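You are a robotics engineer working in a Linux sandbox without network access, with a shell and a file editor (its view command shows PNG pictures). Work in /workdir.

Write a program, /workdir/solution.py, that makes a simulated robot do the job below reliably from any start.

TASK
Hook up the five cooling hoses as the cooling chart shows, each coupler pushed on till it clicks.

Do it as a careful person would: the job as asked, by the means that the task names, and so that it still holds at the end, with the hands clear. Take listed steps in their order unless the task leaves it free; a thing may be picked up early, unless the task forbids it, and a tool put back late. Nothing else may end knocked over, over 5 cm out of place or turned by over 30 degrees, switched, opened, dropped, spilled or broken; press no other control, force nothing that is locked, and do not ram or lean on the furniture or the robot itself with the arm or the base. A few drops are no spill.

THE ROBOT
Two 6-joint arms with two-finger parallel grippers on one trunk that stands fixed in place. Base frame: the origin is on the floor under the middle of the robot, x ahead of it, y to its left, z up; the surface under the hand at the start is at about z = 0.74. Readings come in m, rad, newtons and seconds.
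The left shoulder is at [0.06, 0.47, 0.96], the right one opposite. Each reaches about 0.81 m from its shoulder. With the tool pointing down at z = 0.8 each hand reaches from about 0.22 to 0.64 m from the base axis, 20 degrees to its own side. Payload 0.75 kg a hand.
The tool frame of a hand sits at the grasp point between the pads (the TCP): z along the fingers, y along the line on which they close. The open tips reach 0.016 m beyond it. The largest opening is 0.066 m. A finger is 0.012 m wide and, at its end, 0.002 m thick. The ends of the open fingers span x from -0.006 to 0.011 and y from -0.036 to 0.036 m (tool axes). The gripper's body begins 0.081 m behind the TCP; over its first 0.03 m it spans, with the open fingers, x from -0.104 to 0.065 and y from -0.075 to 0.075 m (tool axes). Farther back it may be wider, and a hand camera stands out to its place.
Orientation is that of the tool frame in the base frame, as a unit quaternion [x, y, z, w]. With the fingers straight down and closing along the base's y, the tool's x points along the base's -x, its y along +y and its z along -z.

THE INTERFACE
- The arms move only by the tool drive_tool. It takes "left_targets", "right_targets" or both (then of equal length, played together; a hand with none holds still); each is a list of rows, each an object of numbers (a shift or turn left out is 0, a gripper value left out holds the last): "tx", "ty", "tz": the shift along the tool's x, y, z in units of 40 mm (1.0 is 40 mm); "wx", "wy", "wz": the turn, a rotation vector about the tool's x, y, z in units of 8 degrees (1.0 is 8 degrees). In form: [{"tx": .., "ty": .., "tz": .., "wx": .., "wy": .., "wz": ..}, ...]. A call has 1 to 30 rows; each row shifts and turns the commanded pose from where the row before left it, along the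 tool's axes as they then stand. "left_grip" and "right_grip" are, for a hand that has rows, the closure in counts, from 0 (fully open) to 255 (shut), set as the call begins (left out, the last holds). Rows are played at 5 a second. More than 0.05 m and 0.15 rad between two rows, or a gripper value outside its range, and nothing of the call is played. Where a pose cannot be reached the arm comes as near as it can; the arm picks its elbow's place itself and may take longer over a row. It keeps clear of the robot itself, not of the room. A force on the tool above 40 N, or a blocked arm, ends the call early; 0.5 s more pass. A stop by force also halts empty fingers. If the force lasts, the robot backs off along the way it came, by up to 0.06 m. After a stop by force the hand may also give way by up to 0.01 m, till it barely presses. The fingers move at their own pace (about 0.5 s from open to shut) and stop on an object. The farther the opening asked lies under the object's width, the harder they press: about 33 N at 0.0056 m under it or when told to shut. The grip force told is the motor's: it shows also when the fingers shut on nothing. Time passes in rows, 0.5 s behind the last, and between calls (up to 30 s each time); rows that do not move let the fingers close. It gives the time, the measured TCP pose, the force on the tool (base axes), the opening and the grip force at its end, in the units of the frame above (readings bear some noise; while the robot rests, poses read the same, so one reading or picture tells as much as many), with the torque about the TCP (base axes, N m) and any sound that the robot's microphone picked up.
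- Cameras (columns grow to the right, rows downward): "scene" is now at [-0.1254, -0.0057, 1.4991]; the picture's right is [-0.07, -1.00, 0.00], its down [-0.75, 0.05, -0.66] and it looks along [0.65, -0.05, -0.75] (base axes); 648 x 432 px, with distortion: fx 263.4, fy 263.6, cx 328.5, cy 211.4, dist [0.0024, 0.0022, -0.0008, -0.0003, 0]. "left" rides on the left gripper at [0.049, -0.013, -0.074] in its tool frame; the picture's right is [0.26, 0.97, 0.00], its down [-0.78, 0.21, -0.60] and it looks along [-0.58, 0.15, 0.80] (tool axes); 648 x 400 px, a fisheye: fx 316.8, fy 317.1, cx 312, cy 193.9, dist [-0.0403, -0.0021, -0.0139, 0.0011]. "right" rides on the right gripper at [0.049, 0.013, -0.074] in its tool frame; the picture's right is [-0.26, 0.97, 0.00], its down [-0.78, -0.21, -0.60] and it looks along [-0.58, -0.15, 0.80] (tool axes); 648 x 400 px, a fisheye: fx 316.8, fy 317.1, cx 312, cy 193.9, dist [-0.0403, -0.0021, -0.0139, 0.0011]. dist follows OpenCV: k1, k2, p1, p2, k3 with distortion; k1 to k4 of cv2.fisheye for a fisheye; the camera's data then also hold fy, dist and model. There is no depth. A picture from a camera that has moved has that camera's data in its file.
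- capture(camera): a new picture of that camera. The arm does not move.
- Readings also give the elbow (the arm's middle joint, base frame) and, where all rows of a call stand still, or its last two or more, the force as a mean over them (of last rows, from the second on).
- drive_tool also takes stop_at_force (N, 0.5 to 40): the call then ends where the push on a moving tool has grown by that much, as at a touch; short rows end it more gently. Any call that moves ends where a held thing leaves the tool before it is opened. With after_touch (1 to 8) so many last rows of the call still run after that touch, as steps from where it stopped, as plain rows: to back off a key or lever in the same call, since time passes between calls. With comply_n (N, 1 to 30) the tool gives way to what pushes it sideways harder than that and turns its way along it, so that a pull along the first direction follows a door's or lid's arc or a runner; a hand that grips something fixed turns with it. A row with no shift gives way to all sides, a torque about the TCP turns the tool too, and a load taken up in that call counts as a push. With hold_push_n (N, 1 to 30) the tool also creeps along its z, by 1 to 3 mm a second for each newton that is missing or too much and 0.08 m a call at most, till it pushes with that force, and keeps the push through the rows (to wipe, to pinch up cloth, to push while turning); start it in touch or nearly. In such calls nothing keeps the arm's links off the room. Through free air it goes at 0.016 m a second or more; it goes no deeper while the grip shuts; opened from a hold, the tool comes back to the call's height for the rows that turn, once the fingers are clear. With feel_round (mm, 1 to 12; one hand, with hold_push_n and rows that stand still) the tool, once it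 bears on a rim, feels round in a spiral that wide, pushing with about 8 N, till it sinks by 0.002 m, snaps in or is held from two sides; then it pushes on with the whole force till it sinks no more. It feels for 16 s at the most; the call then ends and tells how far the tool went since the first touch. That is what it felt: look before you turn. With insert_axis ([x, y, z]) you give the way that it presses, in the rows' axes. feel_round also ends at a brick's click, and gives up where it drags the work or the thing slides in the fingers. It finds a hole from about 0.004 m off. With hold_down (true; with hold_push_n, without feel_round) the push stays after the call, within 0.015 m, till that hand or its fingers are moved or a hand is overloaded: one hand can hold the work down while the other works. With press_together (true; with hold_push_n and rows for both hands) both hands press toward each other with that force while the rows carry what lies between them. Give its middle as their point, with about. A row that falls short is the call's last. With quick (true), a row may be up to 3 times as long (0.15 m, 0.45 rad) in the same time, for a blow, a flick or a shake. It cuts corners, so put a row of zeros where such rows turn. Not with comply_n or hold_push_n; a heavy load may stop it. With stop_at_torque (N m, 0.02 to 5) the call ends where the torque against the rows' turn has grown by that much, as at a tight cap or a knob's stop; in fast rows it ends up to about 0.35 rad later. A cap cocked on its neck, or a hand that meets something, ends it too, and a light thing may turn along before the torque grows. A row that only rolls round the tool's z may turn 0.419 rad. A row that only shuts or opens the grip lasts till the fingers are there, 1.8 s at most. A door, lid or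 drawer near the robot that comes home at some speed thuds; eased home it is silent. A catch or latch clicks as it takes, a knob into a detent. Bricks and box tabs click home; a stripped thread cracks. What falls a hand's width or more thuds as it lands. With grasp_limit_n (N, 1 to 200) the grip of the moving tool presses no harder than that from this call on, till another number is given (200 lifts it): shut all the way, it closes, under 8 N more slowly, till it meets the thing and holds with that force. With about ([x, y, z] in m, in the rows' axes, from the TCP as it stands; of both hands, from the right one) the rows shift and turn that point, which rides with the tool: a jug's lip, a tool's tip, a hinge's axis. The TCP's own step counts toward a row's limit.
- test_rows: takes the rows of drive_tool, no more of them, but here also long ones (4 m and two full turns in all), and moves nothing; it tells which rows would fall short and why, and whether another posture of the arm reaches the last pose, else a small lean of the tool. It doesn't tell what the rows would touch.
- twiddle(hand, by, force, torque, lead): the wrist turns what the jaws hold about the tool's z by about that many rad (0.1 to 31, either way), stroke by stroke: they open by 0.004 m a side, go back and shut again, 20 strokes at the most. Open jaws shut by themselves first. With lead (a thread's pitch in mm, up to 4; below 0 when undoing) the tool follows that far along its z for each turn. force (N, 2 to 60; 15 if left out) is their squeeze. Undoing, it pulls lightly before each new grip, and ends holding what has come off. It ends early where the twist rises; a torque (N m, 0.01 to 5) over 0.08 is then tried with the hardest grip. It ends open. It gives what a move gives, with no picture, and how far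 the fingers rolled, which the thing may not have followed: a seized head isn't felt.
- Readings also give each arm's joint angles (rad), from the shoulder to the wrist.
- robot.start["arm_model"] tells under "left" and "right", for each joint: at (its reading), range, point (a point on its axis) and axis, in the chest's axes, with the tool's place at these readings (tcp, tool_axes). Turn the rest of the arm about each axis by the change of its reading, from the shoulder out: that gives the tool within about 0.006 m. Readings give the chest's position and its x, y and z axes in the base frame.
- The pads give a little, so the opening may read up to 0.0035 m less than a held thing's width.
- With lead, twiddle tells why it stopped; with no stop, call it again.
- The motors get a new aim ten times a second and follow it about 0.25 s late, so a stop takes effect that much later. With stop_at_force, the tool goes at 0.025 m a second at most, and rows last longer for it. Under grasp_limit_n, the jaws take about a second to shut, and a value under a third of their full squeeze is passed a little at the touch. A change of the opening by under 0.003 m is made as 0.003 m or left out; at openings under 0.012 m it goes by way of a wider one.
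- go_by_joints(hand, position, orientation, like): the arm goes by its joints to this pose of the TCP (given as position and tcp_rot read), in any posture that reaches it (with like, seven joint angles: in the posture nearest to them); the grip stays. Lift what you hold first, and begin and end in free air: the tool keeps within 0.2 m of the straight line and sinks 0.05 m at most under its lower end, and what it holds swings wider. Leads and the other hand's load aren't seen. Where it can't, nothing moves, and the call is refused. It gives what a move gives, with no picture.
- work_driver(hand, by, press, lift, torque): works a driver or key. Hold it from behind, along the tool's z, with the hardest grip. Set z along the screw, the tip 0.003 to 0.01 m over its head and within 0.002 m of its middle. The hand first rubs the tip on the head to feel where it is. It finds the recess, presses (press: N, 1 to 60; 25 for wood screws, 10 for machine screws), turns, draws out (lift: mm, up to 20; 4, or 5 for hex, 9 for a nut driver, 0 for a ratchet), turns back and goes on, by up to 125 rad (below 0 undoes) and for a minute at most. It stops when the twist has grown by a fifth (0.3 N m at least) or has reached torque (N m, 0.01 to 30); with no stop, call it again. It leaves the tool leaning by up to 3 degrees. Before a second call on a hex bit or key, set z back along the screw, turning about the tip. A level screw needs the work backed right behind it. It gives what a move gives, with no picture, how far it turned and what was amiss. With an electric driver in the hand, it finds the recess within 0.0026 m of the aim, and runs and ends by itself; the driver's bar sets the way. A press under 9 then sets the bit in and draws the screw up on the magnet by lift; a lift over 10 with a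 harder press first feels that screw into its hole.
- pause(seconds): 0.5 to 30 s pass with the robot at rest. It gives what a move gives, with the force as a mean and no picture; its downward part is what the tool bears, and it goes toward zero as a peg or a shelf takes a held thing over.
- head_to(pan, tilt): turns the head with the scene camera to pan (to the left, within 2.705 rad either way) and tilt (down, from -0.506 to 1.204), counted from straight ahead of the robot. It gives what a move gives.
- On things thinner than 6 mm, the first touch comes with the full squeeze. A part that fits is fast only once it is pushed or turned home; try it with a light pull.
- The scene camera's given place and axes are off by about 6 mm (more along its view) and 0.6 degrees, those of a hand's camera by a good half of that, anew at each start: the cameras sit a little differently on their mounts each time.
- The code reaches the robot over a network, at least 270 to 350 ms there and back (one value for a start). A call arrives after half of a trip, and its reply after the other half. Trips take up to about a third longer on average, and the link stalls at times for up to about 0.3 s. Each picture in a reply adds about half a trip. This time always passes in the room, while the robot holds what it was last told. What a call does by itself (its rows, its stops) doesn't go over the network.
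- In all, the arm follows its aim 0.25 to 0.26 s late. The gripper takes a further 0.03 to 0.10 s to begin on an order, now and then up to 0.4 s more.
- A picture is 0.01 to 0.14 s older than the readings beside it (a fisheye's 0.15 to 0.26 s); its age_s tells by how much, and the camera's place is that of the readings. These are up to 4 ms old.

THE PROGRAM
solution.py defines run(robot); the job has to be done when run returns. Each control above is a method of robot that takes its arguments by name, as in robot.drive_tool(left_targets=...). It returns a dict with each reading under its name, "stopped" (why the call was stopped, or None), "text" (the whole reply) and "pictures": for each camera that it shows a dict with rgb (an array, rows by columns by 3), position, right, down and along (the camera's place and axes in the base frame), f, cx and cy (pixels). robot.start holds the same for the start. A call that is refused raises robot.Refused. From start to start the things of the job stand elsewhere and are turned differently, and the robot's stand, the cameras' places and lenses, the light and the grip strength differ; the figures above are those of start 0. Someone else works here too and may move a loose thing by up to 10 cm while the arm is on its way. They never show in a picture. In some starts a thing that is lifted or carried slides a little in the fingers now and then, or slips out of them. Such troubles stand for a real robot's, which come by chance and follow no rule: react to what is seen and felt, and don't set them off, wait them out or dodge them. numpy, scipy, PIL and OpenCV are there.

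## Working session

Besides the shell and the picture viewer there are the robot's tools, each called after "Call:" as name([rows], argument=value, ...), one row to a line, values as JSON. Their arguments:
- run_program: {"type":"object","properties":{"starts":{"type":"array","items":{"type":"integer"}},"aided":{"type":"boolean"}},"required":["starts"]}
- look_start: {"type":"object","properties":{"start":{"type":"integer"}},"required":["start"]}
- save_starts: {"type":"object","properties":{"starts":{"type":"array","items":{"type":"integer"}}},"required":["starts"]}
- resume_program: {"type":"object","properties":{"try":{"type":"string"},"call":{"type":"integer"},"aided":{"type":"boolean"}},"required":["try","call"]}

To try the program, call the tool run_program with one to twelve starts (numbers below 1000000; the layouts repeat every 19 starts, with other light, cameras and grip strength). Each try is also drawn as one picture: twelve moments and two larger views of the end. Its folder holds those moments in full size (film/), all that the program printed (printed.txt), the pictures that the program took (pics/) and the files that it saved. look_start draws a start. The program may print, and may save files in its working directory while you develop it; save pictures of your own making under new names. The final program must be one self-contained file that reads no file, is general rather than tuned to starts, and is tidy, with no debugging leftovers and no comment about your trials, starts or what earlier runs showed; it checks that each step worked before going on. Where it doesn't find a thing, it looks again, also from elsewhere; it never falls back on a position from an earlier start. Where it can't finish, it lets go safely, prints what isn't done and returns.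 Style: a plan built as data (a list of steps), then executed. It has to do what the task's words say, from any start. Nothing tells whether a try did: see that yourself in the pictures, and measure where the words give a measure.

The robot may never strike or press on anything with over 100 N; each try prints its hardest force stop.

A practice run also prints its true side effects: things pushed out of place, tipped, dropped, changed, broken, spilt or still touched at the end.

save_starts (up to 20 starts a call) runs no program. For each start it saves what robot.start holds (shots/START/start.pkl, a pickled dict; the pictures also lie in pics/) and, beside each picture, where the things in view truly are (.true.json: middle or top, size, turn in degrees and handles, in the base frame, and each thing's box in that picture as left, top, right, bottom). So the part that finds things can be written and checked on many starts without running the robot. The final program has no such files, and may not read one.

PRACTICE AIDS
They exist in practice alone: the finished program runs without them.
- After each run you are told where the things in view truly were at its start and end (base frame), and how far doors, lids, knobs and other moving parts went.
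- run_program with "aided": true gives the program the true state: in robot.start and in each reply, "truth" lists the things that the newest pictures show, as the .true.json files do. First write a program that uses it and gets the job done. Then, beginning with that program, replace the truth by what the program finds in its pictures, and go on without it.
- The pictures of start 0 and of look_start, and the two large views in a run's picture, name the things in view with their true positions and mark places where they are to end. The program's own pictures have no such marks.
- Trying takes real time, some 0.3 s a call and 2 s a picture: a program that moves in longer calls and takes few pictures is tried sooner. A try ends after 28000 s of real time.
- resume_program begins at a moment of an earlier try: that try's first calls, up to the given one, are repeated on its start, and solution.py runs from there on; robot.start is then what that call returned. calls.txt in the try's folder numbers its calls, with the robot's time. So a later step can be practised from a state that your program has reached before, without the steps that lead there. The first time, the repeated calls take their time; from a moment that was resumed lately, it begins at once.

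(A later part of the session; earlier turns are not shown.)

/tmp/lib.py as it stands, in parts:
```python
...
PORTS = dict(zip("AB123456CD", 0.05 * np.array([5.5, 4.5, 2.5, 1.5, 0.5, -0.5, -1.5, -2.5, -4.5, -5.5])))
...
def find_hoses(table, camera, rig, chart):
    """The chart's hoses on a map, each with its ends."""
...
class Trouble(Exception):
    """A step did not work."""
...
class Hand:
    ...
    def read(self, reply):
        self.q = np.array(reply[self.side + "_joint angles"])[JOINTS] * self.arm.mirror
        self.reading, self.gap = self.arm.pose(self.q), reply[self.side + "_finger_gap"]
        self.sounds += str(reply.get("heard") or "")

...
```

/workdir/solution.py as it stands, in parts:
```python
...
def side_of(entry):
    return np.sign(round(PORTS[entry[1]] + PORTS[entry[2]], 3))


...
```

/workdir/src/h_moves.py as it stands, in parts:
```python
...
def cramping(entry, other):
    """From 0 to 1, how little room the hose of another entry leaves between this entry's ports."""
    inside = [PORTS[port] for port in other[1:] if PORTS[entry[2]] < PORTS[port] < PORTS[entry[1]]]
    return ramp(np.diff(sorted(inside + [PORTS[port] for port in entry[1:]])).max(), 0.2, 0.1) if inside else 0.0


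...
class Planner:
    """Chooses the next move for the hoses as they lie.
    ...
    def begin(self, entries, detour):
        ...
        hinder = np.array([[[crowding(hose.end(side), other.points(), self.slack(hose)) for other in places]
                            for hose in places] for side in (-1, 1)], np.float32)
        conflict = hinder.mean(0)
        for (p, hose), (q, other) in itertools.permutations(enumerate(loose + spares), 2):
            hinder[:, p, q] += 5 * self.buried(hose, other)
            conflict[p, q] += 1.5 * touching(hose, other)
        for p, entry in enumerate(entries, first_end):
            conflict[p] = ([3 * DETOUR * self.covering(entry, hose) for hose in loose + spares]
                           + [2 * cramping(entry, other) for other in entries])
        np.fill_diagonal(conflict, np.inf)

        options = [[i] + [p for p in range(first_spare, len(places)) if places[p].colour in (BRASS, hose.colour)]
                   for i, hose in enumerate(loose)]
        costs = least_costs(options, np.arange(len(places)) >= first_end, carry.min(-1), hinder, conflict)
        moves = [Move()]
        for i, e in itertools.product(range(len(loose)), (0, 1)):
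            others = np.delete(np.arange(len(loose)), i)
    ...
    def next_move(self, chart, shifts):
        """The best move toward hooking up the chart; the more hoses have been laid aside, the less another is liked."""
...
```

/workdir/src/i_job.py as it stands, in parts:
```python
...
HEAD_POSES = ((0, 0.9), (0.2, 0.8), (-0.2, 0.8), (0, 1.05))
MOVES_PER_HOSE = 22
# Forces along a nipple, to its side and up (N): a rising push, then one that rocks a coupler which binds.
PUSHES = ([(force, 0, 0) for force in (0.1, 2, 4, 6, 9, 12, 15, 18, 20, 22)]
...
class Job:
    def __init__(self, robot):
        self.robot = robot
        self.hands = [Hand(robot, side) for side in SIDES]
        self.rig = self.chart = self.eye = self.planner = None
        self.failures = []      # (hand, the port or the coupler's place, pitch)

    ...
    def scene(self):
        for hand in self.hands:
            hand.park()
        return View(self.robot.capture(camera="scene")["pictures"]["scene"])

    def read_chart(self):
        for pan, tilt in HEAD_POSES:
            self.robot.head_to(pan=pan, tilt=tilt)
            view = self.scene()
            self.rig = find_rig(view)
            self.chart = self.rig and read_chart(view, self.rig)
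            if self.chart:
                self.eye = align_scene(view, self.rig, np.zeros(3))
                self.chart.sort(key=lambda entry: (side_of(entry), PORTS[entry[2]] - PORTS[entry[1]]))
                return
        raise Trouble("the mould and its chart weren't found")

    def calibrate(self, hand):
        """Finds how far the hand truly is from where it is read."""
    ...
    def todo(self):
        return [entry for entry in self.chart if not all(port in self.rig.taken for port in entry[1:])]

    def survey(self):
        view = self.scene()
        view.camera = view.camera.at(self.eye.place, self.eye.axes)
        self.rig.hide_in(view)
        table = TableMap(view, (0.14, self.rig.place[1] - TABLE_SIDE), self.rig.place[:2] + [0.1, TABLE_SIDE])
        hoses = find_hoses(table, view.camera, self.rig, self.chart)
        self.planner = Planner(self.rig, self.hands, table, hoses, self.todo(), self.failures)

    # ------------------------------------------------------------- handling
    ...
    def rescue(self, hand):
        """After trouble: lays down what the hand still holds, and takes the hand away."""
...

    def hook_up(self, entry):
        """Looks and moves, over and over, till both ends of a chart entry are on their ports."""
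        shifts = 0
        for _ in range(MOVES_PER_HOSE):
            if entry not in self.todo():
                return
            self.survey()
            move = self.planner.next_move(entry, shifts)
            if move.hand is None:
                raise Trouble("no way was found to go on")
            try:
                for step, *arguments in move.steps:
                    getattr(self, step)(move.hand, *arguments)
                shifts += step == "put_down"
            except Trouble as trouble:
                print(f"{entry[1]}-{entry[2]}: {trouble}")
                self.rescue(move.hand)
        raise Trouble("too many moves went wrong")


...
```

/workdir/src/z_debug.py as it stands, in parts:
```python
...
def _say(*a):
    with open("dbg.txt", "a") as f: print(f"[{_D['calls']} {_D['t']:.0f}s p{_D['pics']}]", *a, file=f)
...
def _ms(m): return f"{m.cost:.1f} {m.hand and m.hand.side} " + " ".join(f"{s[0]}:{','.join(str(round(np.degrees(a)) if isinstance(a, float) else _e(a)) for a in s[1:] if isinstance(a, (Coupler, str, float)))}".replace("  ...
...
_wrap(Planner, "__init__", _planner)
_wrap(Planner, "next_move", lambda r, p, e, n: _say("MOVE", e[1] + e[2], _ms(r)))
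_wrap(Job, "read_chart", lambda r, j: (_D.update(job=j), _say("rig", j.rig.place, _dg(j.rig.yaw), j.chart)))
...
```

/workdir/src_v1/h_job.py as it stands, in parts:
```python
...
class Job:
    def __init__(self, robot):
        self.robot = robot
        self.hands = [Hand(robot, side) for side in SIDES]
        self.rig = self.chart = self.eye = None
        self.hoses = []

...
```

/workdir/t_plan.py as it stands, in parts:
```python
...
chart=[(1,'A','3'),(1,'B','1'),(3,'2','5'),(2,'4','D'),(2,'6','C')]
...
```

```bash
cd /workdir && cat src/e_plan.py src/f_scene.py
```

```text
# ------------------------------------------------- couplers seen from above

LYING = TABLE + 0.0095      # height of a lying coupler's axis
CELL = 0.002


@dataclass
class Coupler:
    colour: int
    place: np.ndarray
    yaw: float
    score: float = 1.0
    rise: float = 0.0
    roll: float = 0.0

    @property
    def axes(self):
        return frame(self.yaw, self.rise, self.roll)

    def point(self, along):
        return self.place + self.axes[:, 0] * along


class TableMap:
    """A view redrawn as a map of the table."""

    def __init__(self, view, low, high, level=LYING):
        self.low, self.level = np.array(low[:2], float), level
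        self.grid = np.stack(np.meshgrid(np.arange(low[0], high[0], CELL), np.arange(low[1], high[1], CELL),
                                         [level], indexing="ij"), -1)[:, :, 0]
        pixels = view.camera.pixel(self.grid)
        self.clear = sample(view.clear, pixels) > 0.5
        rgb = sample(view.rgb, pixels)
        top = rgb.max(2)
        hidden = cv2.morphologyEx(np.uint8(top < 0.45), cv2.MORPH_OPEN, np.ones((17, 17)))
        self.clear &= cv2.dilate(hidden, np.ones((3, 3))) == 0
        bare = self.clear & (top - rgb.min(2) < 0.25 * top) & (top > 0.4)
        rgb = rgb / (np.median(rgb[bare], axis=0) if bare.any() else 1)
        light = np.where(self.clear, rgb[..., 1], 1)
        ground = cv2.medianBlur(np.uint8(np.clip(light * 160, 80, 255)), 31) / 160
        r, g, b = np.moveaxis((rgb / ground[..., None]).astype(np.float32), 2, 0)
        total = r + g + b + 0.3
        dark = ramp(np.minimum(r, g), 0.85, 0.45)
        brass = ramp((np.minimum(r, g) - b) / total, 0.02, 0.15)
        blue = ramp((b - r) / total, 0.04, 0.15)
        red = ramp((r - g - 0.8 * np.maximum(g - b, 0)) / total, 0.03, 0.13)
        black = ramp(np.maximum(r, b), 0.72, 0.35) * (1 - np.maximum(brass, np.maximum(blue, red)))
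        self.maps = np.stack([brass, blue * dark, red * dark, black], -1) * self.clear[..., None]

    def at(self, layer, points):
        cells = (points[..., :2] - self.low) / CELL
        return map_coordinates(layer, [cells[..., 0], cells[..., 1]], order=1, mode="nearest")

    def couplers(self, colours):
        """Couplers of these colours, as far as they are in view: brass, then a bare ferrule, then a hose."""
        brass = self.maps[..., BRASS]
        spots = self.grid[blur(brass, 2.0) > 0.25]
        if not len(spots):
            return []
        yaws = np.radians(np.arange(-180, 180, 7.5))
        ways = np.array([frame(yaw)[:2, :2].T for yaw in yaws])

        def mean(layer, xs, ys):
            offsets = np.array(list(itertools.product(xs, ys))) / 1000 @ ways
            return self.at(layer, spots[:, None, None, :2] + offsets).mean(-1)

        body = (0.6 * mean(brass, (-7, -2, 3), (-6, 0, 6)) + 0.4 * mean(brass, (15, 19), (-5, 0, 5))
                - 0.3 * mean(brass, (-4, 6, 16), (-15, 15)) - 0.3 * mean(brass, (28,), (-5, 0, 5))
                - 0.5 * mean(brass, (-17, -21), (-2, 2)))
        scores = np.zeros((len(COLOURS) + 1,) + body.shape)
        for k in COLOURS.values():
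            layer = self.maps[..., k]
            hose = np.clip(mean(layer, (-27, -32, -37, -43), (-2, 2))
                           - 0.5 * mean(layer, (-27, -35, -43), (-10, 10)), 0, 0.8)
            scores[k] = np.sqrt(np.maximum(body, 0) * (hose + 0.05)) - 0.15 * mean(layer, (-15,), (-2, 2))
        found = []
        while scores.max() > 0.33:
            _, i, j = np.unravel_index(scores.argmax(), scores.shape)
            d = (spots - spots[i]) @ frame(yaws[j])
            same = np.flatnonzero(np.hypot(np.maximum(np.abs(d[:, 0] - 0.004) - 0.011, 0), d[:, 1]) < 0.016)
            best = [np.unravel_index(scores[k, same].argmax(), (len(same), len(yaws))) for k in colours]
            found.append([Coupler(k, spots[same[i]].copy(), yaws[j], scores[k, same[i], j])
                          for k, (i, j) in zip(colours, best)])
            scores[:, same] = 0
        gains = np.array([[max(c.score - 0.33, 0) for c in row] for row in found]).reshape(len(found), len(colours))
        return [found[i][j] for i, j in zip(*linear_sum_assignment(-gains)) if gains[i, j] > 0]

    def trace(self, colour, start, way, ends):
        """Follows a hose from start. Gives the cost and path to each (point, way) of ends, then of the best open end."""
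        step, bends = 0.008, np.radians([-24, -14, -7, 0, 7, 14, 24])
        own = self.maps[..., colour]
        covered = np.maximum(cv2.dilate(np.delete(self.maps, colour, 2).max(2), np.ones((3, 3))), ~self.clear)
        price = (1 - np.maximum(blur(own, 0.8) * 1.15, 0.62 * covered).clip(0, 1)).astype(np.float32) ** 1.3
        price = cv2.copyMakeBorder(price[1:-1, 1:-1], 1, 1, 1, 1, cv2.BORDER_CONSTANT, value=0.4)
        paths = np.array([[start[:2] + np.array([dx, dy])] for dx in (-0.003, 0, 0.003) for dy in (-0.003, 0, 0.003)])
        ways, costs = np.full(len(paths), way), np.zeros(len(paths))
        best = [(np.inf, None)] * (len(ends) + 1)
        for n in range(1, int(1.2 * HOSE_LENGTH / step)):
            parent = np.repeat(np.arange(len(paths)), len(bends))
            bend = np.tile(bends, len(paths))
            ways = ways[parent] + bend
            stride = step * np.c_[np.cos(ways), np.sin(ways)]
            tips = paths[parent, -1] + stride
            costs = costs[parent] + 0.5 * (self.at(price, tips) + self.at(price, tips - stride / 2)) + 1.2 * bend ** 2
            order = np.argsort(costs)
            cells = np.round(np.c_[tips[order] / 0.004, wrap(ways[order]) / 0.25]).astype(np.int64) @ [1 << 24, 1 << 12, 1]
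            keep = order[np.sort(np.unique(cells, return_index=True)[1])[:2500]]
            paths = np.concatenate([paths[parent[keep]], tips[keep, None]], 1)
            ways, costs = ways[keep], costs[keep]
            if n * step > 0.75 * HOSE_LENGTH:
                misfit = costs + 0.5 * ((n * step - HOSE_LENGTH) / 0.02) ** 2
                totals = [misfit + np.square(paths[:, -1] - point[:2]).sum(1) / 0.008 ** 2
                          + (wrap(ways - out - np.pi) / 0.5) ** 2 for point, out in ends] + [misfit]
                best = [min(old, (total.min(), paths[total.argmin()]), key=lambda pair: pair[0])
                        for old, total in zip(best, totals)]
        return best


# -------------------------------------------------------------- the whole scene

def find_rig(view):
    """The rig in a scene view, from its blue and its red block; None if they aren't there."""
    table = TableMap(view, (0.35, -0.6), (0.8, 0.6), TABLE + PORT_HEIGHT)
    blue, red = (cv2.blur(table.maps[..., k], (45, 25)) for k in (BLUE, RED))
    half = round(0.25 / CELL)
    blue, red = (cv2.dilate(m, np.ones((15, 1))) * 0.7 + m * 0.3 for m in (blue, red))
    both = blue[:, 2 * half:] * red[:, :-2 * half]
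    if both.max() < 0.1:
        return None
    i, j = np.argwhere(both > 0.9 * both.max()).mean(0)
    place = np.r_[table.low + np.array([i, j + half]) * CELL - [0.02, 0], TABLE]
    rig, eye = Rig(place, 0.0), view.camera

    def camera_of(x):
        return Rig(place + [*x[:2], 0], x[2]).seen_by(eye.at(eye.place + Z * x[3], eye.axes))

    best = max((fit(view, camera_of, lambda e: rig.outline(e, 0.003), [d, 0, yaw, 0], np.zeros(4),
                    known(0.03, 0.03, 0.1, 0.01), (8, 6, 4, 3, 2, 2))
                for d in (-0.015, 0, 0.015) for yaw in (-0.06, 0, 0.06)), key=Fit.share)
    return Rig(place + [*best.x[:2], 0], best.x[2]) if best.share() > 0.25 else None


def align_scene(view, rig, shift):
    """The scene camera, corrected so that it shows the rig where the hands found it; shift is a first guess."""
    eye = view.camera

    def corrected(x):
        return eye.at(eye.place + x[:3], turn(x[3:]) @ eye.axes)

    best = fit(view, lambda x: rig.seen_by(corrected(x)), lambda e: rig.outline(e, 0.003), [*shift, 0, 0, 0],
               np.zeros(6), known(0.01, 0.01, 0.01, 0.008, 0.008, 0.008), (6, 4, 3, 2, 2))
    return corrected(best.x)


def pairings(items, singles=False):
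    """All ways to split items into pairs; a single is paired with None."""
    if not items:
        yield []
        return
    for other in [None] * singles + items[1:]:
        for rest in pairings([i for i in items[1:] if i != other], singles):
            yield [(items[0], other)] + rest


def read_chart(view, rig):
    """The chart's hoses as (colour, left port, right port); None if it can't be read.

    The chart leans behind the mould. It shows the ports in their true order and spacing between a blue
    and a red box, and each hose as a U below them.
    """
    ys, zs = np.meshgrid(np.arange(0.45, -0.45, -CELL), np.arange(0.36, -0.02, -CELL))
    pixels = view.camera.pixel(rig.point(np.stack([0.25 + 0.4 * zs, ys, zs], -1)))
    rgb = sample(view.rgb, pixels)
    centres = []
    for colour in (BLUE, RED):
        ink = cv2.morphologyEx(sample(view.channels[..., colour], pixels), cv2.MORPH_CLOSE, np.ones((15, 15)))
        ink = cv2.blur(cv2.morphologyEx(ink, cv2.MORPH_OPEN, np.ones((13, 13))), (5, 5)) * (zs > 0.08)
        if ink.max() < 0.2:
            return None
        _, _, stats, middles = cv2.connectedComponentsWithStats(np.uint8(ink > 0.5 * ink.max()))
        centres.append(middles[1 + stats[1:, cv2.CC_STAT_AREA].argmax()])
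    across = (centres[1] - centres[0]) / 10
    light = blur(rgb.min(2), 0.8)
    ink = 1 - light / np.maximum(cv2.morphologyEx(light, cv2.MORPH_CLOSE, np.ones((9, 9))), 0.01)
    t = np.linspace(0.1, np.pi - 0.1, 40)
    u, v = np.sign(np.cos(t)) * np.abs(np.cos(t)) ** 0.85, np.sin(t) ** 0.85
    readings = []
    for shear, grow in itertools.product((-0.1, -0.05, 0, 0.05, 0.1), (-0.015, 0, 0.015)):
        down, arcs = np.array([shear, 1]) * np.linalg.norm(across), {}
        for a, b in itertools.combinations(PORTS, 2):
            depth = 1.3 + np.arange(0.6, 4.2, 0.06)[:, None] * v
            side = -10 * (PORTS[a] + PORTS[b] + (PORTS[a] - PORTS[b]) * u) * (1 + grow * depth)
            curves = np.mean(centres, 0) + side[..., None] * across + depth[..., None] * down
            inked = np.sort(sample(ink, curves), axis=1)[:, :20].mean(1)
            arcs[a, b] = inked.max(), curves[inked.argmax()]
        readings += [([arcs[pair] for pair in pairs], pairs) for pairs in pairings(list(PORTS))]
    arcs, pairs = max(readings, key=lambda reading: sum(inked for inked, _ in reading[0]))
    if min(inked for inked, _ in arcs) < 0.1:
        return None
    paper = np.percentile(sample(rgb, arcs[0][1][None] + 0.4 * down)[0], 80, axis=0)
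    hoses = []
    for (_, curve), (a, b) in zip(arcs, pairs):
        r, g, bl = np.median(1 - sample(rgb, curve[None])[0] / paper, axis=0)
        hoses.append((BLUE if bl < 0.77 * r else RED if r < 0.65 * bl else BLACK, a, b))
    return hoses


@dataclass(eq=False)
class Hose:
    colour: int
    ends: list          # each a loose Coupler, the name of the port that it is on, or None if it isn't seen
    path: np.ndarray    # from the first end to the second
    doubt: float = 0.0  # near 0 if no other way of pairing the ends comes into question

    @property
    def ports(self):
        return [end for end in self.ends if isinstance(end, str)]

    @property
    def loose(self):
        return [end for end in self.ends if isinstance(end, Coupler)]

    def path_from(self, end):
        return self.path if end is self.ends[0] else self.path[::-1]

    def opens(self, end):
        """1 if the hose's bend lies to the left of this end as it points ahead, else -1."""
        return -1 if wrap(np.diff(heading(np.diff(self.path_from(end), axis=0)))).sum() > 0 else 1

    def end(self, side):
        """The loose end from which the hose bends to this side, if there is one, else another."""
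        return max(self.loose, key=lambda coupler: side * self.opens(coupler))

    def points(self):
        """Points that cover the hose and its loose couplers."""
        return np.vstack([self.path] + [c.place + box([-0.014, -0.004, 0.006, 0.016], [-0.005, 0.005], [0])
                                        @ frame(c.yaw).T for c in self.loose])


def in_space(path, camera, plugged):
    """A path on the map as points in space. A hose droops from each end that is plugged in."""
    run = np.linspace(0, HOSE_LENGTH, len(path))
    from_port = np.minimum(run if plugged[0] else np.inf, run[::-1] if plugged[1] else np.full(len(run), np.inf))
    heights = 0.005 + (PORT_HEIGHT - 0.005) * np.cos(np.pi / 2 * np.minimum(from_port / 0.22, 1)) ** 2
    return camera.on_level(camera.pixel(np.c_[path, np.full(len(path), LYING)]), TABLE + heights[:, None])


def find_hoses(table, camera, rig, chart):
    """The chart's hoses on a map, each with its ends."""
    def tail(end):
        if isinstance(end, Coupler):
            return end.point(TAIL), end.yaw + np.pi
        a, b = camera.on_level(camera.pixel([rig.port(end, SEATED + TAIL - d) for d in (0, 0.01)]), LYING)
        return a, heading(b - a)

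    def hose(colour, ends, path, doubt):
        return Hose(colour, ends, in_space(path, camera, [isinstance(end, str) for end in ends]), doubt)

    hoses, halves = [], []
    for colour, a, b in chart:
        if a in rig.taken and b in rig.taken:
            path = table.trace(colour, *tail(a), [tail(b)])[0][1]
            hoses.append(hose(colour, [a, b], path, 0.0))
        else:
            halves += [port for port in (a, b) if port in rig.taken]
    loose = table.couplers([colour for colour, *ports in chart for port in ports if port not in rig.taken])
    for colour in COLOURS.values():
        ends = [port for port in halves if rig.taken[port] == colour] + [c for c in loose if c.colour == colour]
        tails = [tail(end) for end in ends]
        traces = [table.trace(colour, *start, tails) for start in tails]

        def link(i, j):
            if j is None:
                return traces[i][-1][0] + 6, traces[i][-1][1]
            there, back = traces[i][j], traces[j][i]
            return there if there[0] <= back[0] else (back[0], back[1][::-1])

        options = sorted((sum(link(*pair)[0] for pair in pairs), n, pairs)
                         for n, pairs in enumerate(pairings(list(range(len(ends))), True)))
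        least, _, pairs = options[0]
        for i, j in pairs:
            rivals = [cost for cost, _, other in options
                      if any(b is not None and (a, b) != (i, j) and {a, b} & {i, j} for a, b in other)]
            doubt = np.exp((least - min(rivals, default=np.inf)) / 2)
            hoses.append(hose(colour, [ends[i], None if j is None else ends[j]], link(i, j)[1], doubt))
    return hoses


def lies_under(table, hose, other):
    """How surely, from 0 to 1, a hose lies under another one."""
    apart = np.linalg.norm(hose.path[:, None, :2] - other.points()[:, :2], axis=-1).min(1)
    if apart.min() > 0.008:
        return 0.0
    if hose.colour == other.colour:
        return 0.3

    def hidden(a, b):
        points = np.linspace(a.path[:-1], a.path[1:], 4, endpoint=False).reshape(-1, 3)
        near = np.linalg.norm(points[:, None, :2] - b.points()[:, :2], axis=-1).min(1) < 0.007
        own, theirs = (table.at(table.maps[..., h.colour], points[near]) for h in (a, b))
        return np.maximum(theirs - own, 0).sum() + 0.2

    under, over = hidden(hose, other), hidden(other, hose)
    return under / (under + over)
```

```bash
cd /workdir && cat src/c_fit.py src/d_models.py; cat t_plan.py stats.py
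```

```text
# ------------------------------------------------- fitting solids to pictures

BRASS, BLUE, RED, BLACK, WHITE = range(5)
COLOURS = {"blue": BLUE, "red": RED, "black": BLACK}


class View:
    """A picture, split into one channel for each colour that matters."""

    def __init__(self, picture):
        self.camera = Camera(picture)
        rgb = blur(np.asarray(picture["rgb"], np.float32), 0.6)
        top, low = rgb.max(2), rgb.min(2)
        grey = (top - low < 0.2 * top) & (top > 0.55 * np.percentile(top, 97))
        white = np.median(rgb[grey], axis=0) if grey.sum() > 100 else np.full(3, 180.0)
        self.rgb = rgb = (rgb / white).astype(np.float32)
        r, g, b = np.moveaxis(rgb, 2, 0)
        total = r + g + b + 0.15
        light = np.log(rgb.max(2) + 0.12) / 1.3
        self.channels = np.stack([np.clip((np.minimum(r, g) - b) / total / 0.27, 0, 1),
                                  np.clip((b - r) / total / 0.45, 0, 1),
                                  np.clip(((r - g) / total - 0.15) / 0.4, 0, 1),
                                  -light, light], -1).astype(np.float32)
        self.clear = np.ones(top.shape, np.float32)
        if self.camera.fisheye:
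            v, u = np.indices(top.shape)
            self.clear[np.hypot(u - self.camera.centre[0], v - self.camera.centre[1]) > 0.96 * self.camera.f[0]] = 0

    def hide(self, camera, parts, margin=3):
        """Marks the pixels that these solids cover as telling nothing."""
        for corners, _ in parts:
            rim = corners[hull(corners, camera.place, corners.mean(0) - camera.place)[0]]
            rim = np.linspace(rim, np.roll(rim, -1, 0), 8, endpoint=False, axis=1).reshape(-1, 3)
            rim = np.round(camera.pixel(rim)).astype(np.int32)
            cv2.fillPoly(self.clear, [rim], 0)
            cv2.polylines(self.clear, [rim], True, 0, 2 * margin + 1)

    def at(self, pixels, kinds):
        """Each pixel's value in its own channel, and whether it can be seen."""
        u, v = pixels[..., 0], pixels[..., 1]
        kinds = np.broadcast_to(kinds, u.shape)
        return (map_coordinates(self.channels, [v, u, kinds], order=1, mode="nearest"),
                map_coordinates(self.clear, [v, u], order=0))

    def edges(self, pixels, outward, kinds, reach):
        """Looks along the normals for the place where each colour ends."""
        s = np.arange(-reach - 1.5, reach + 1.6, 0.5)
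        grid = pixels[:, None] + outward[:, None] * s[:, None]
        value, clear = self.at(grid, kinds[:, None])
        colour = sample(self.rgb, grid)
        drop = (value[:, :-6] - value[:, 6:]) * clear[:, :-6] * clear[:, 6:]
        steep = np.linalg.norm(colour[:, 2:-4] - colour[:, 4:-2], axis=-1)
        score = np.maximum(drop, 0) ** 2 * steep ** 0.7
        s = s[3:-3]
        row = np.arange(len(pixels))
        best = np.clip(np.argmax(score * np.exp(-(s / reach) ** 2), 1), 1, len(s) - 2)
        a, b, c = (score[row, best + i] for i in (-1, 0, 1))
        peak = (b >= a) & (b >= c)
        offset = s[best] + 0.25 * (a - c) / np.minimum(a - 2 * b + c, -1e-9) * peak
        return offset, ramp(drop[row, best], 0.06, 0.25) * peak, clear[:, len(s) // 2 + 3]


def prism(x0, x1, r0, r1=None, sides=20, phase=0.0, at=(0, 0, 0)):
    a = phase + np.arange(sides) * 2 * np.pi / sides
    return np.vstack([np.c_[np.full(sides, x), r * np.cos(a), r * np.sin(a)]
                      for x, r in ((x0, r0), (x1, r1 or r0))]) + at


def box(xs, ys, zs):
    return np.array(list(itertools.product(xs, ys, zs)))


def flatten(points, eye, toward):
    """Where points appear from eye on a plane across toward."""
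    w = unit(np.asarray(toward, float))
    u = unit(np.cross(w, np.eye(3)[np.argmin(np.abs(w))]))
    d = points - eye
    return np.stack([d @ u, d @ np.cross(w, u)], -1) / np.maximum(d @ w, 1e-4)[..., None]


def hull(corners, eye, toward):
    flat = flatten(corners, eye, toward)
    order = cv2.convexHull((flat * 1000).astype(np.float32), returnPoints=False).ravel()
    return order, flat[order]


def outline(parts, eye, toward, spacing):
    """Points on the visible outlines of convex solids that are listed from near to far.

    Gives for each point its place, a second one along the outline, its colour and its solid.
    """
    rims = [hull(corners, eye, toward) for corners, _ in parts]
    found = []
    for i, ((corners, kind), (order, _)) in enumerate(zip(parts, rims)):
        if kind is None:
            continue
        rim = corners[np.r_[order, order[0]]]
        run = np.r_[0, np.cumsum(np.linalg.norm(np.diff(unit(rim - eye), axis=0), axis=1) + 1e-9)]
        marks = np.linspace(0, run[-1], 2 * max(8, int(run[-1] / spacing)) + 1)[1::2]
        k = np.searchsorted(run, marks) - 1
        along = rim[k + 1] - rim[k]
        points = rim[k] + along * ((marks - run[k]) / np.diff(run)[k])[:, None]
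        found.append((points, points + 1e-4 * unit(along), np.full(len(k), kind), np.full(len(k), i)))
    points, ahead, kinds, owner = map(np.concatenate, zip(*found))
    flat, shown = flatten(points, eye, toward), np.ones(len(points), bool)
    for i, ((_, kind), (_, rim)) in enumerate(zip(parts, rims)):
        side = unit(np.roll(rim, -1, 0) - rim)
        d = flat[:, None] - rim
        inside = (side[:, 0] * d[..., 1] - side[:, 1] * d[..., 0]).min(1) > -0.003
        shown &= ~(inside & ((owner > i) | ((owner < i) & (kinds == kind))))
    return points[shown], ahead[shown], kinds[shown], owner[shown]


def normals(camera, points, ahead):
    pixels = camera.pixel(points)
    t = unit(camera.pixel(ahead) - pixels)
    return pixels, np.stack([t[..., 1], -t[..., 0]], -1)


@dataclass
class Fit:
    x: np.ndarray            # the parameters
    information: np.ndarray  # their inverse covariance
    support: np.ndarray      # for each outline point in view, how well the picture bears it out
    owner: np.ndarray        # and the solid that it belongs to

    def share(self, solids=None):
        s = self.support if solids is None else self.support[np.isin(self.owner, solids)]
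        return s.sum() / max(len(s), 8)


def fit(view, camera_of, outline_of, x, mean, information, reaches, noise=1.5):
    """Moves a model till its outline lies on the picture's edges.

    camera_of(x) is the camera in the model's frame; mean and information are what is known of x.
    """
    x = np.array(x, float)
    for reach in reaches:
        camera = camera_of(x)
        points, ahead, kinds, owner = outline_of(camera.place)
        pixels, outward = normals(camera, points, ahead)
        offset, strength, clear = view.edges(pixels, outward, kinds, reach)
        slope = np.stack([((camera_of(x + 1e-5 * e).pixel(points) - pixels) * outward).sum(1) / 1e-5
                          for e in np.eye(len(x))], 1)
        step, width = np.zeros(len(x)), 0.3 + 0.25 * reach
        for _ in range(6):
            agree = strength / (1 + ((offset - slope @ step) / width) ** 2) ** 2
            weighted = slope.T * agree / max(noise, width) ** 2
            total = weighted @ slope + information
            step = np.linalg.solve(total, weighted @ offset + information @ (mean - x))
        x = x + step
    support = strength / (1 + ((offset - slope @ step) / 1.5) ** 4)
    return Fit(x, total, support[clear > 0], owner[clear > 0])


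def known(*spreads):
    return np.diag(1 / np.square(spreads))


def contrast(view, camera, points, ahead, kinds, gap):
    """For each of many placings of an outline, how much more of its colour it has inside than outside."""
    pixels, outward = normals(camera, points, ahead)
    (inner, a), (outer, b) = (view.at(pixels + outward * gap * s, kinds) for s in (-1, 1))
    return (np.clip(inner - outer, -0.6, 0.6) * a * b).mean(-1)


# ------------------------------------------------------------ shapes (metres)

def finger_parts(gap):
    """The fingers in the tool frame."""
    blade = np.array([[0.0095, 0, 0.016], [-0.0003, 0, 0.016], [0.0095, 0.002, 0.016], [-0.0003, 0.002, 0.016],
                      [0.0218, 0.007, -0.045], [0.0218, 0.0285, -0.045],
                      [-0.0277, 0.0076, -0.06], [-0.0277, 0.0285, -0.06]])
    bulge = prism(0.01, 0.0261, 0.0123)[:, [1, 0, 2]] + [0.0163, 0, -0.0506]
    return [((v + Y * gap / 2) * [1, k, 1], BLACK) for k in (1, -1) for v in (bulge, blade)]


def palm_parts(gap):
    return [(box([-0.035, 0.022], [k * (gap / 2 + 0.007), k * 0.075], [-0.075, -0.055]), BLACK) for k in (1, -1)]


def mount_of(view, nominal, gap):
    """Where the hand's camera truly sits in the tool frame, from the outline of the fingers."""
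    def camera_of(x):
        return nominal.at(nominal.place + x[:3], nominal.axes @ turn(x[3:]))

    def outline_of(eye):
        edge = outline(finger_parts(gap), eye, nominal.axes[:, 2], 0.02)
        return [a[edge[0][:, 2] > -0.052] for a in edge]

    fits = [fit(view, camera_of, outline_of, np.r_[nominal.axes[:, 2] * d, 0, 0, 0], np.zeros(6),
                known(*[0.004] * 3, *[0.004] * 3), (30, 20, 12, 8, 5, 3, 3)) for d in (-0.007, 0, 0.007)]
    best = max(fits, key=Fit.share)
    return camera_of(best.x), best.share()


# A coupler's frame is at its middle, with x toward its mouth.
MOUTH, TAIL = 0.022, -0.022
HOSE_LENGTH = 0.40


def coupler_parts(colour):
    return [(prism(-0.034, TAIL, 0.0043), colour), (prism(TAIL, -0.0085, 0.0062), None),
            (prism(-0.0085, 0.006, 0.0109, sides=6, phase=np.pi / 2), BRASS), (prism(0.006, 0.0103, 0.0097), colour),
            (np.vstack([prism(0.0103, 0.0211, 0.0098), prism(0.0211, MOUTH, 0.0098, 0.0089)]), BRASS)]


def fit_coupler(view, guess, spreads, reaches=(12, 8, 5, 3, 3), starts=((0, 0),)):
    """Refines a coupler's pose. The spreads are for its shift along its own axes, its yaw and its rise."""
    parts, eye = coupler_parts(guess.colour), view.camera

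    def moved(x):
        return Coupler(guess.colour, guess.place + frame(guess.yaw, guess.rise) @ x[:3],
                       guess.yaw + x[3], rise=guess.rise + x[4], roll=guess.roll + x[5])

    def camera_of(x):
        c = moved(x)
        axes = c.axes
        return eye.at(axes.T @ (eye.place - c.place), axes.T @ eye.axes)

    def outline_of(place):
        order = sorted(parts, key=lambda part: abs(part[0][:, 0].mean() - place[0]))
        edge = outline(order, place, -place, 0.008)
        return [a[edge[0][:, 0] > -0.0335] for a in edge]

    best = max((fit(view, camera_of, outline_of, [along, 0, 0, 0, rise, roll], [0, 0, 0, 0, 0, roll],
                    known(*spreads, 0.5), reaches)
                for along, rise in starts for roll in (0, np.pi / 6)), key=Fit.share)
    found = moved(best.x)
    found.score = best.support.sum() / max(len(best.support), 60)
    return found


def hose_colour(view, coupler):
    """The colour of the hose just behind a coupler."""
    pixels = view.camera.pixel([coupler.point(along) for along in np.arange(-0.034, -0.026, 0.001)])
    blue, red = (np.median(view.at(pixels, kind)[0]) for kind in (BLUE, RED))
    return BLACK if max(blue, red) < 0.3 else BLUE if blue > red else RED


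# The rig's frame is on the table under the middle of the mould's face, with x into the mould.
PORTS = dict(zip("AB123456CD", 0.05 * np.array([5.5, 4.5, 2.5, 1.5, 0.5, -0.5, -1.5, -2.5, -4.5, -5.5])))
PORT_HEIGHT, NIPPLE_TIP, SEATED = 0.045, -0.0219, -0.0335
BODIES = [(box([0, 0.05], [0.1956, 0.3044], [0.0069, 0.0705]), BLUE),
          (box([0, 0.05], [-0.3044, -0.1956], [0.0069, 0.0705]), RED),
          (box([0, 0.13], [-0.154, 0.154], [0, 0.09]), None)]
FRONTS = [(box([-0.0022], [-0.15, 0.15], [0.0688, 0.089]), WHITE), (box([0], [-0.175, 0.175], [0, 0.0165]), BLACK)]


def nipple_parts(port):
    at = (0, PORTS[port], PORT_HEIGHT)
    return [(prism(NIPPLE_TIP, NIPPLE_TIP + 1e-4, 0.0026, at=at), BLACK),
            (np.vstack([prism(NIPPLE_TIP, -0.019, 0.0034, 0.0043, at=at), prism(-0.019, -0.0162, 0.0043, at=at)]), BRASS),
            (prism(-0.0162, -0.0085, 0.0038, at=at), BRASS),
            (prism(-0.0085, -0.001, 0.009, sides=6, phase=np.pi / 2, at=at), BRASS)]


class Rig:
    """The mould between its supply and return blocks."""

    def __init__(self, place, yaw):
        self.place, self.yaw, self.axes = np.array(place), yaw, frame(yaw)
        self.taken = {}     # port: colour of the coupler on it

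    def point(self, local):
        return self.place + np.asarray(local) @ self.axes.T

    def port(self, name, along=0.0):
        return self.point([along, PORTS[name], PORT_HEIGHT])

    def local(self, points):
        return (points - self.place) @ self.axes

    def seen_by(self, camera):
        return camera.at(self.local(camera.place), self.axes.T @ camera.axes)

    def seated_parts(self):
        return [(prism(SEATED - 0.012, 0, 0.012, sides=8, at=(0, PORTS[p], PORT_HEIGHT)), None) for p in self.taken]

    def outline(self, eye, spacing=0.012):
        """The rig's visible edges from a place in its own frame; the long ones are thinned out."""
        near = sorted((p for p in PORTS if p not in self.taken and abs(PORTS[p] - eye[1]) < 2 * abs(eye[0])),
                      key=lambda p: abs(PORTS[p] - eye[1]))
        small = self.seated_parts() + [part for p in near for part in nipple_parts(p)]
        bodies = sorted(BODIES, key=lambda part: abs(part[0][:, 1].mean() - eye[1]))
        edge = outline(small + FRONTS + bodies, eye, X, spacing)
        points, _, kinds, owner = edge
        keep = ((owner < len(small)) | (np.arange(len(owner)) % 3 == 0)) & ~((kinds == WHITE) & (points[:, 2] > 0.085))
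        return [a[keep] for a in edge]

    def hide_in(self, view):
        whole = [(box([-0.002, 0.14], [-0.178, 0.178], [0, 0.0165]), None)]
        view.hide(self.seen_by(view.camera), whole + BODIES + self.seated_parts()
                  + [(prism(NIPPLE_TIP, 0, 0.009, sides=8, at=(0, y, PORT_HEIGHT)), None) for y in PORTS.values()], 1)


def fit_hand(view, rig, place, spread, swing):
    """How a hand at place has to be shifted and turned so that its camera shows the rig as the view does."""
    eye = view.camera

    def camera_of(x):
        twist = turn(x[3:])
        return rig.seen_by(eye.at(place + x[:3] + twist @ (eye.place - place), twist @ eye.axes))

    points, ahead, kinds, _ = rig.outline(rig.local(eye.place), 0.03)
    steps = np.linspace(-2.2 * spread, 2.2 * spread, 15)
    shifts = np.array(list(itertools.product(steps[1::3], steps, steps[2:-2])))
    guesses = []
    for roll in (-swing, 0, swing):
        moved = (shifts @ rig.axes)[:, None]
        score = contrast(view, camera_of(np.r_[0, 0, 0, roll, 0, 0]), points - moved, ahead - moved, kinds, 4)
        guesses.append(np.r_[shifts[score.argmax()], roll, 0, 0])
    return max((fit(view, camera_of, rig.outline, guess, np.zeros(6), known(*[spread] * 3, *[swing] * 3),
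                    (16, 12, 8, 5, 3, 3)) for guess in [np.zeros(6)] + guesses), key=Fit.share)
exec(open('dev.py').read())
import time,sys
z=open('src/z_debug.py').read();exec(z[z.index('def _e(e)'):z.index('def _planner')]);exec(z[z.index('def _ms('):z.index('def _hide')])
class R:
    def __init__(s,st): s.start=st
chart=[(1,'A','3'),(1,'B','1'),(3,'2','5'),(2,'4','D'),(2,'6','C')]
def apart(h,o): return np.linalg.norm(h.points()[:, None, :2] - o.points()[:, :2], axis=-1).min()
LAY=pickle.load(open('lay19.pkl','rb'))
def bez(A,B,k):
    u=np.linspace(0,1,50)[:,None]
    return (1-u)**3*A.point(TAIL)+3*u*(1-u)**2*A.point(-k)+3*u*u*(1-u)*B.point(-k)+u**3*B.point(TAIL)
def lies_under(table,h,o): return float(apart(h,o)<.006 and h.n<o.n) if h.colour!=o.colour else .3*(apart(h,o)<.006)
rng=np.random.default_rng(int(sys.argv[2]) if len(sys.argv)>2 else 0)
for s in eval(sys.argv[1]):
    S=pickle.load(open(f'shots/{s}/start.pkl','rb'));hands=[Hand(R(S),side) for side in SIDES]
    T,rp=LAY[s];rig=Rig(rp,0.);H=[]
    for i in range(0,15,3):
        k=COLOURS[T[i]['name'].split()[0]]
        A,B=[Coupler(k,np.r_[c['centre'][:2],LYING],wrap(np.radians(c['yaw']+90))) for c in T[i+1:i+3]]
        for c in (A,B):
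            if (c.place-T[i]['centre'])@c.axes[:,0]<0: c.yaw=wrap(c.yaw+np.pi)
        h=Hose(k,[A,B],bez(A,B,.25));h.n=T[i]['centre'][2]-1;H.append(h)
    print('==',s,rig.place[:2].round(3),_hs(H))
    n=0;out=[]
    for e in [(0,'','')]:
        shifts=0
        while len(rig.taken)<10 and n<30:
            n+=1;t=time.time();p=Planner(rig,hands,None,H,[])
            m=p.next_move(chart,shifts)
            if m.hand is None: print('NO MOVE');n=99;break
            c=m.steps[0][1];h=[h for h in H if any(x is c for x in h.ends)][0];last=m.steps[-1];H.remove(h)
            if '-v' in sys.argv: print(' ',e[1]+e[2],_ms(m),round(time.time()-t,1))
            other=m.steps[2][1] if len(m.steps)==4 else [x for x in h.ends if x is not c][0]
            if len(m.steps)==4: other=Coupler(h.colour,other.place+[*rng.normal(0,.015,2),0],other.yaw+rng.normal(0,.15))
            ends=[last[1],other]
            if last[0]=='plug': rig.taken[last[1]]=h.colour;out.append(f"{last[1]}{m.hand.side[0]}{np.degrees(m.steps[0][2]):.0f}:{m.cost:.1f}")
            else:
                shifts+=1;out.append(f"[{'?brk'[h.colour]}{(c.place[1]-rp[1])*100:.0f}>{(last[1].place[1]-rp[1])*100:.0f}:{m.cost:.1f}]")
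                if len(m.steps)==4: ends[0]=Coupler(h.colour,last[1].place,h.opens(c)*.25+rng.normal(0,.1))
            A,B=[Coupler(1,rig.port(x,SEATED),0.) if isinstance(x,str) else x for x in ends];u=np.linspace(0,1,50)
            path=bez(A,B,.25-.25*max(0,np.linalg.norm(A.place-B.place)-.11));path[:,2]=TABLE+.005+(path[:,2]-TABLE-.005)*np.abs(2*u-1)
            new=Hose(h.colour,ends,path);new.n=n;H.append(new)
    print('  ',n,' '.join(out),flush=True)
import sys,re,glob
for f in sorted(sum([glob.glob(a+'/dbg.txt') for a in sys.argv[1:]],[])):
    pitch=None;cur=None
    def out():
        if cur: print(f.split('/')[1],cur['h'],'|',' '.join(cur['t']))
    for l in open(f):
        m=re.search(r'MOVE .* pick:\(.*?\),(-?\d+)',l)
        if m: pitch=m.group(1)
        if 'PLUG' in l:
            out(); w=l.split('] ',1)[1].split(); cur=dict(h=f"{l.split(']')[0].split()[-1]} {w[1]} {w[2][0]} p{pitch} roll{re.search(r'(-?[0-9.]+) *] lever',l).group(1)} L{w[-1]}",t=[]);F=None
        elif cur and 'survey' in l: out();cur=None
        elif cur:
            if '  fit' in l: m=re.search(r'rise(\S+) .* s(\S+)',l); cur['t'].append(f"c{m.group(2)}/{float(m.group(1)):.0f}")
            if '  rig' in l: cur['t'].append('r'+l.split()[-1])
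            m=re.search(r'press (-?\d+) \[(\S+),',l)
            if m and (F is None or int(m.group(1))>F[0]): F=(int(m.group(1)),m.group(2))
            if 'STOPPED' in l: cur['t'].append('STOP')
            if 'pushed' in l: cur['t'].append(f"{'OK' if 'True' in l else 'NO'}@{F[0]}N{F[1]}");F=None
    out()
```

```bash
cd /workdir && python3 - <<'EOF'
import re
p='src/i_job.py'; s=open(p).read()
s=s.replace('MOVES_PER_HOSE = 22\n','MOST_MOVES = 60\n')
s=s.replace("        self.rig = self.chart = self.eye = self.planner = None\n","        self.rig = self.chart = self.eye = None\n")
s=s.replace("                self.chart.sort(key=lambda entry: (side_of(entry), PORTS[entry[2]] - PORTS[entry[1]]))\n","")
s=s.replace("""        hoses = find_hoses(table, view.camera, self.rig, self.chart)
        self.planner = Planner(self.rig, self.hands, table, hoses, self.todo(), self.failures)
""","""        return Planner(self.rig, self.hands, table, find_hoses(table, view.camera, self.rig, self.chart), self.failures)
""")
a=s.index("    def hook_up(self, entry):")
s=s[:a]+'''    def hook_up(self):
        """Looks and moves, over and over, till every port has its coupler."""
        shifts = 0
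        for _ in range(MOST_MOVES):
            if not self.todo():
                return
            move = self.survey().next_move(self.chart, shifts)
            if move.hand is None:
                raise Trouble("no way was found to go on")
            try:
                for step, *arguments in move.steps:
                    getattr(self, step)(move.hand, *arguments)
                shifts += step == "put_down"
            except Trouble as trouble:
                print(trouble)
                self.rescue(move.hand)
        raise Trouble("too many moves went wrong")


def run(robot):
    job = Job(robot)
    job.read_chart()
    for hand in job.hands:
        job.calibrate(hand)
    try:
        job.hook_up()
    except Trouble as trouble:
        print("gave up:", trouble)
    job.scene()
    print("taken", "".join(sorted(job.rig.taken)))
'''
open(p,'w').write(s)
p='src/z_debug.py'; s=open(p).read()
s=s.replace('lambda r, p, e, n: _say("MOVE", e[1] + e[2], _ms(r))','lambda r, p, e, n: _say("MOVE", n, _ms(r))')
open(p,'w').write(s)
p='src/h_moves.py'; s=open(p).read()
s=s.replace("[2 * cramping(entry, other) for other in entries]","[4.5 * cramping(entry, other) for other in entries]")
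open(p,'w').write(s)
EOF
./build.sh; (timeout 500 python3 t_plan.py "range(0,19,2)" > /tmp/p0.txt &  timeout 500 python3 t_plan.py "range(1,19,2)" > /tmp/p1.txt; wait); cat /tmp/p0.txt /tmp/p1.txt | grep -v "^=="
```

```text
1644 solution.py
   12 6r20:24.7 Cr20:0.0 [b-5>46:22.3] [k-27>-8:17.5] 2l20:12.5 5l20:0.4 4l20:9.2 Dr20:0.2 3l20:2.1 Al20:0.3 Bl15:2.2 1l15:0.8
   11 Bl20:18.4 1l20:0.1 [r-1>-55:17.4] 5r15:11.3 2l20:0.9 3l15:8.9 Al20:0.0 4r20:0.7 Dr20:0.0 Cr20:0.3 6r20:0.4
   11 [b-4>56:21.0] 4r20:13.1 Dr20:0.0 Cr30:5.9 6r20:0.0 5r15:2.4 2l20:0.0 3l20:0.8 Al20:0.1 Bl20:0.7 1l20:0.1
   12 [b5>44:33.9] Cr20:26.8 6r20:0.0 5r15:26.8 2r20:4.2 [r15>2:23.0] Dr20:10.6 4r15:0.9 3l20:5.2 Al20:0.0 Bl15:1.9 1l20:0.1
   15 [b5>56:31.8] [r-12>-34:26.3] [k-17>-8:21.3] 2l20:17.0 5l20:2.5 [r12>-10:15.4] 3l20:6.5 Al20:0.1 Bl20:6.0 1l15:0.7 Dr20:5.3 [r-16>-10:4.4] 4l20:0.3 Cr20:1.2 6r20:0.1
   14 [b4>56:33.7] [k-35>-8:22.9] [r1>-43:15.6] 2l20:9.4 5l20:2.8 3l20:7.1 Al20:0.1 Dr20:7.0 [r-16>-10:4.5] 4l20:0.3 Bl20:2.8 1l20:0.8 Cr15:2.2 6r20:0.1
   11 [r2>-56:27.4] Bl20:21.0 1l20:0.0 3r20:22.4 Al20:0.1 6r20:8.9 Cr20:0.0 2r20:7.7 5r20:0.0 4r20:6.0 Dr20:0.2
   14 [b6>56:31.9] [r12>-4:26.0] [r-4>-56:21.7] [k-28>-8:15.4] 2l20:7.7 5r20:0.7 Dr20:6.4 4r20:3.1 Cr20:3.3 6r20:0.0 Al20:2.1 3l20:0.6 Bl20:1.1 1l20:0.2
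   14 [k-14>-24:24.6] [r-12>-56:21.5] [k-24>-8:16.4] [b5>46:12.0] 2l20:6.5 5l20:0.5 4l20:7.7 Dr20:0.1 3l20:4.4 Al20:0.3 Cr15:4.4 6r20:0.2 Bl15:2.1 1l20:0.4
   12 [r1>-46:28.2] [b-3>56:23.3] Cr30:14.7 6r20:0.1 5r15:10.4 2l20:0.0 3l15:9.0 Al20:0.0 4r15:7.1 Dr20:0.1 Bl20:0.7 1l20:0.1
   12 [b4>56:22.6] [r13>2:14.6] 4r20:10.2 Dr20:0.1 Cr20:5.4 6r20:0.9 5r15:2.9 2l20:0.0 3l20:1.5 Al20:0.0 Bl20:1.1 1l20:0.2
   12 Cr20:23.7 6r20:0.0 [b6>56:22.4] 5r15:16.5 2l20:0.0 [r12>2:14.6] Dr20:8.8 4r20:0.7 Al20:3.4 3l20:0.2 Bl15:2.0 1l20:0.0
   12 [r-10>-46:30.7] [b-15>-4:26.3] Cr25:19.7 6r20:0.1 Bl20:16.4 1l20:0.0 5r20:15.1 2r20:4.0 3l20:14.6 Al20:0.0 4r15:6.5 Dr20:0.1
   13 [r11>-56:24.8] [r-0>-41:17.4] 3r20:10.7 [b11>18:4.4] Al20:0.0 Bl20:5.9 1l20:0.3 2r20:5.0 5r20:0.0 4r15:4.3 Dr20:0.4 Cr20:0.9 6r15:0.7
   12 [b-5>-47:20.7] [r12>8:16.7] 4r20:12.4 Dr20:0.4 Cr20:7.2 6r20:0.0 5r15:6.4 2l20:0.2 3r15:6.3 Al20:0.0 Bl15:0.9 1l20:0.0
   14 [b6>56:35.3] [r10>-4:29.7] [r-4>-55:24.9] [k-28>-2:19.2] 2l20:8.5 5r20:0.7 Dr20:6.2 4r20:3.5 3l20:2.9 Al20:0.0 Bl20:2.5 1l20:0.0 Cr15:1.9 6r20:0.1
   12 [r1>46:28.4] 1l20:24.6 Bl20:0.3 [k-33>-8:22.6] 2l20:13.5 5l20:0.4 Al15:16.1 3l15:0.8 6r20:8.7 Cr20:0.0 4l15:8.6 Dr20:0.0
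   12 [r8>-55:24.9] 3r20:18.1 Al20:0.4 Bl20:12.9 1l20:0.4 [r-15>-40:11.4] 2r20:4.9 5r20:0.0 Dr20:4.8 4r15:0.8 Cr15:3.1 6r20:0.5
   11 Cr20:18.1 6r20:0.3 [b4>-46:15.9] 2r15:11.6 5r20:0.0 Dr20:10.7 4r15:1.2 3r15:3.3 Al20:0.0 Bl20:1.3 1l20:0.2
```

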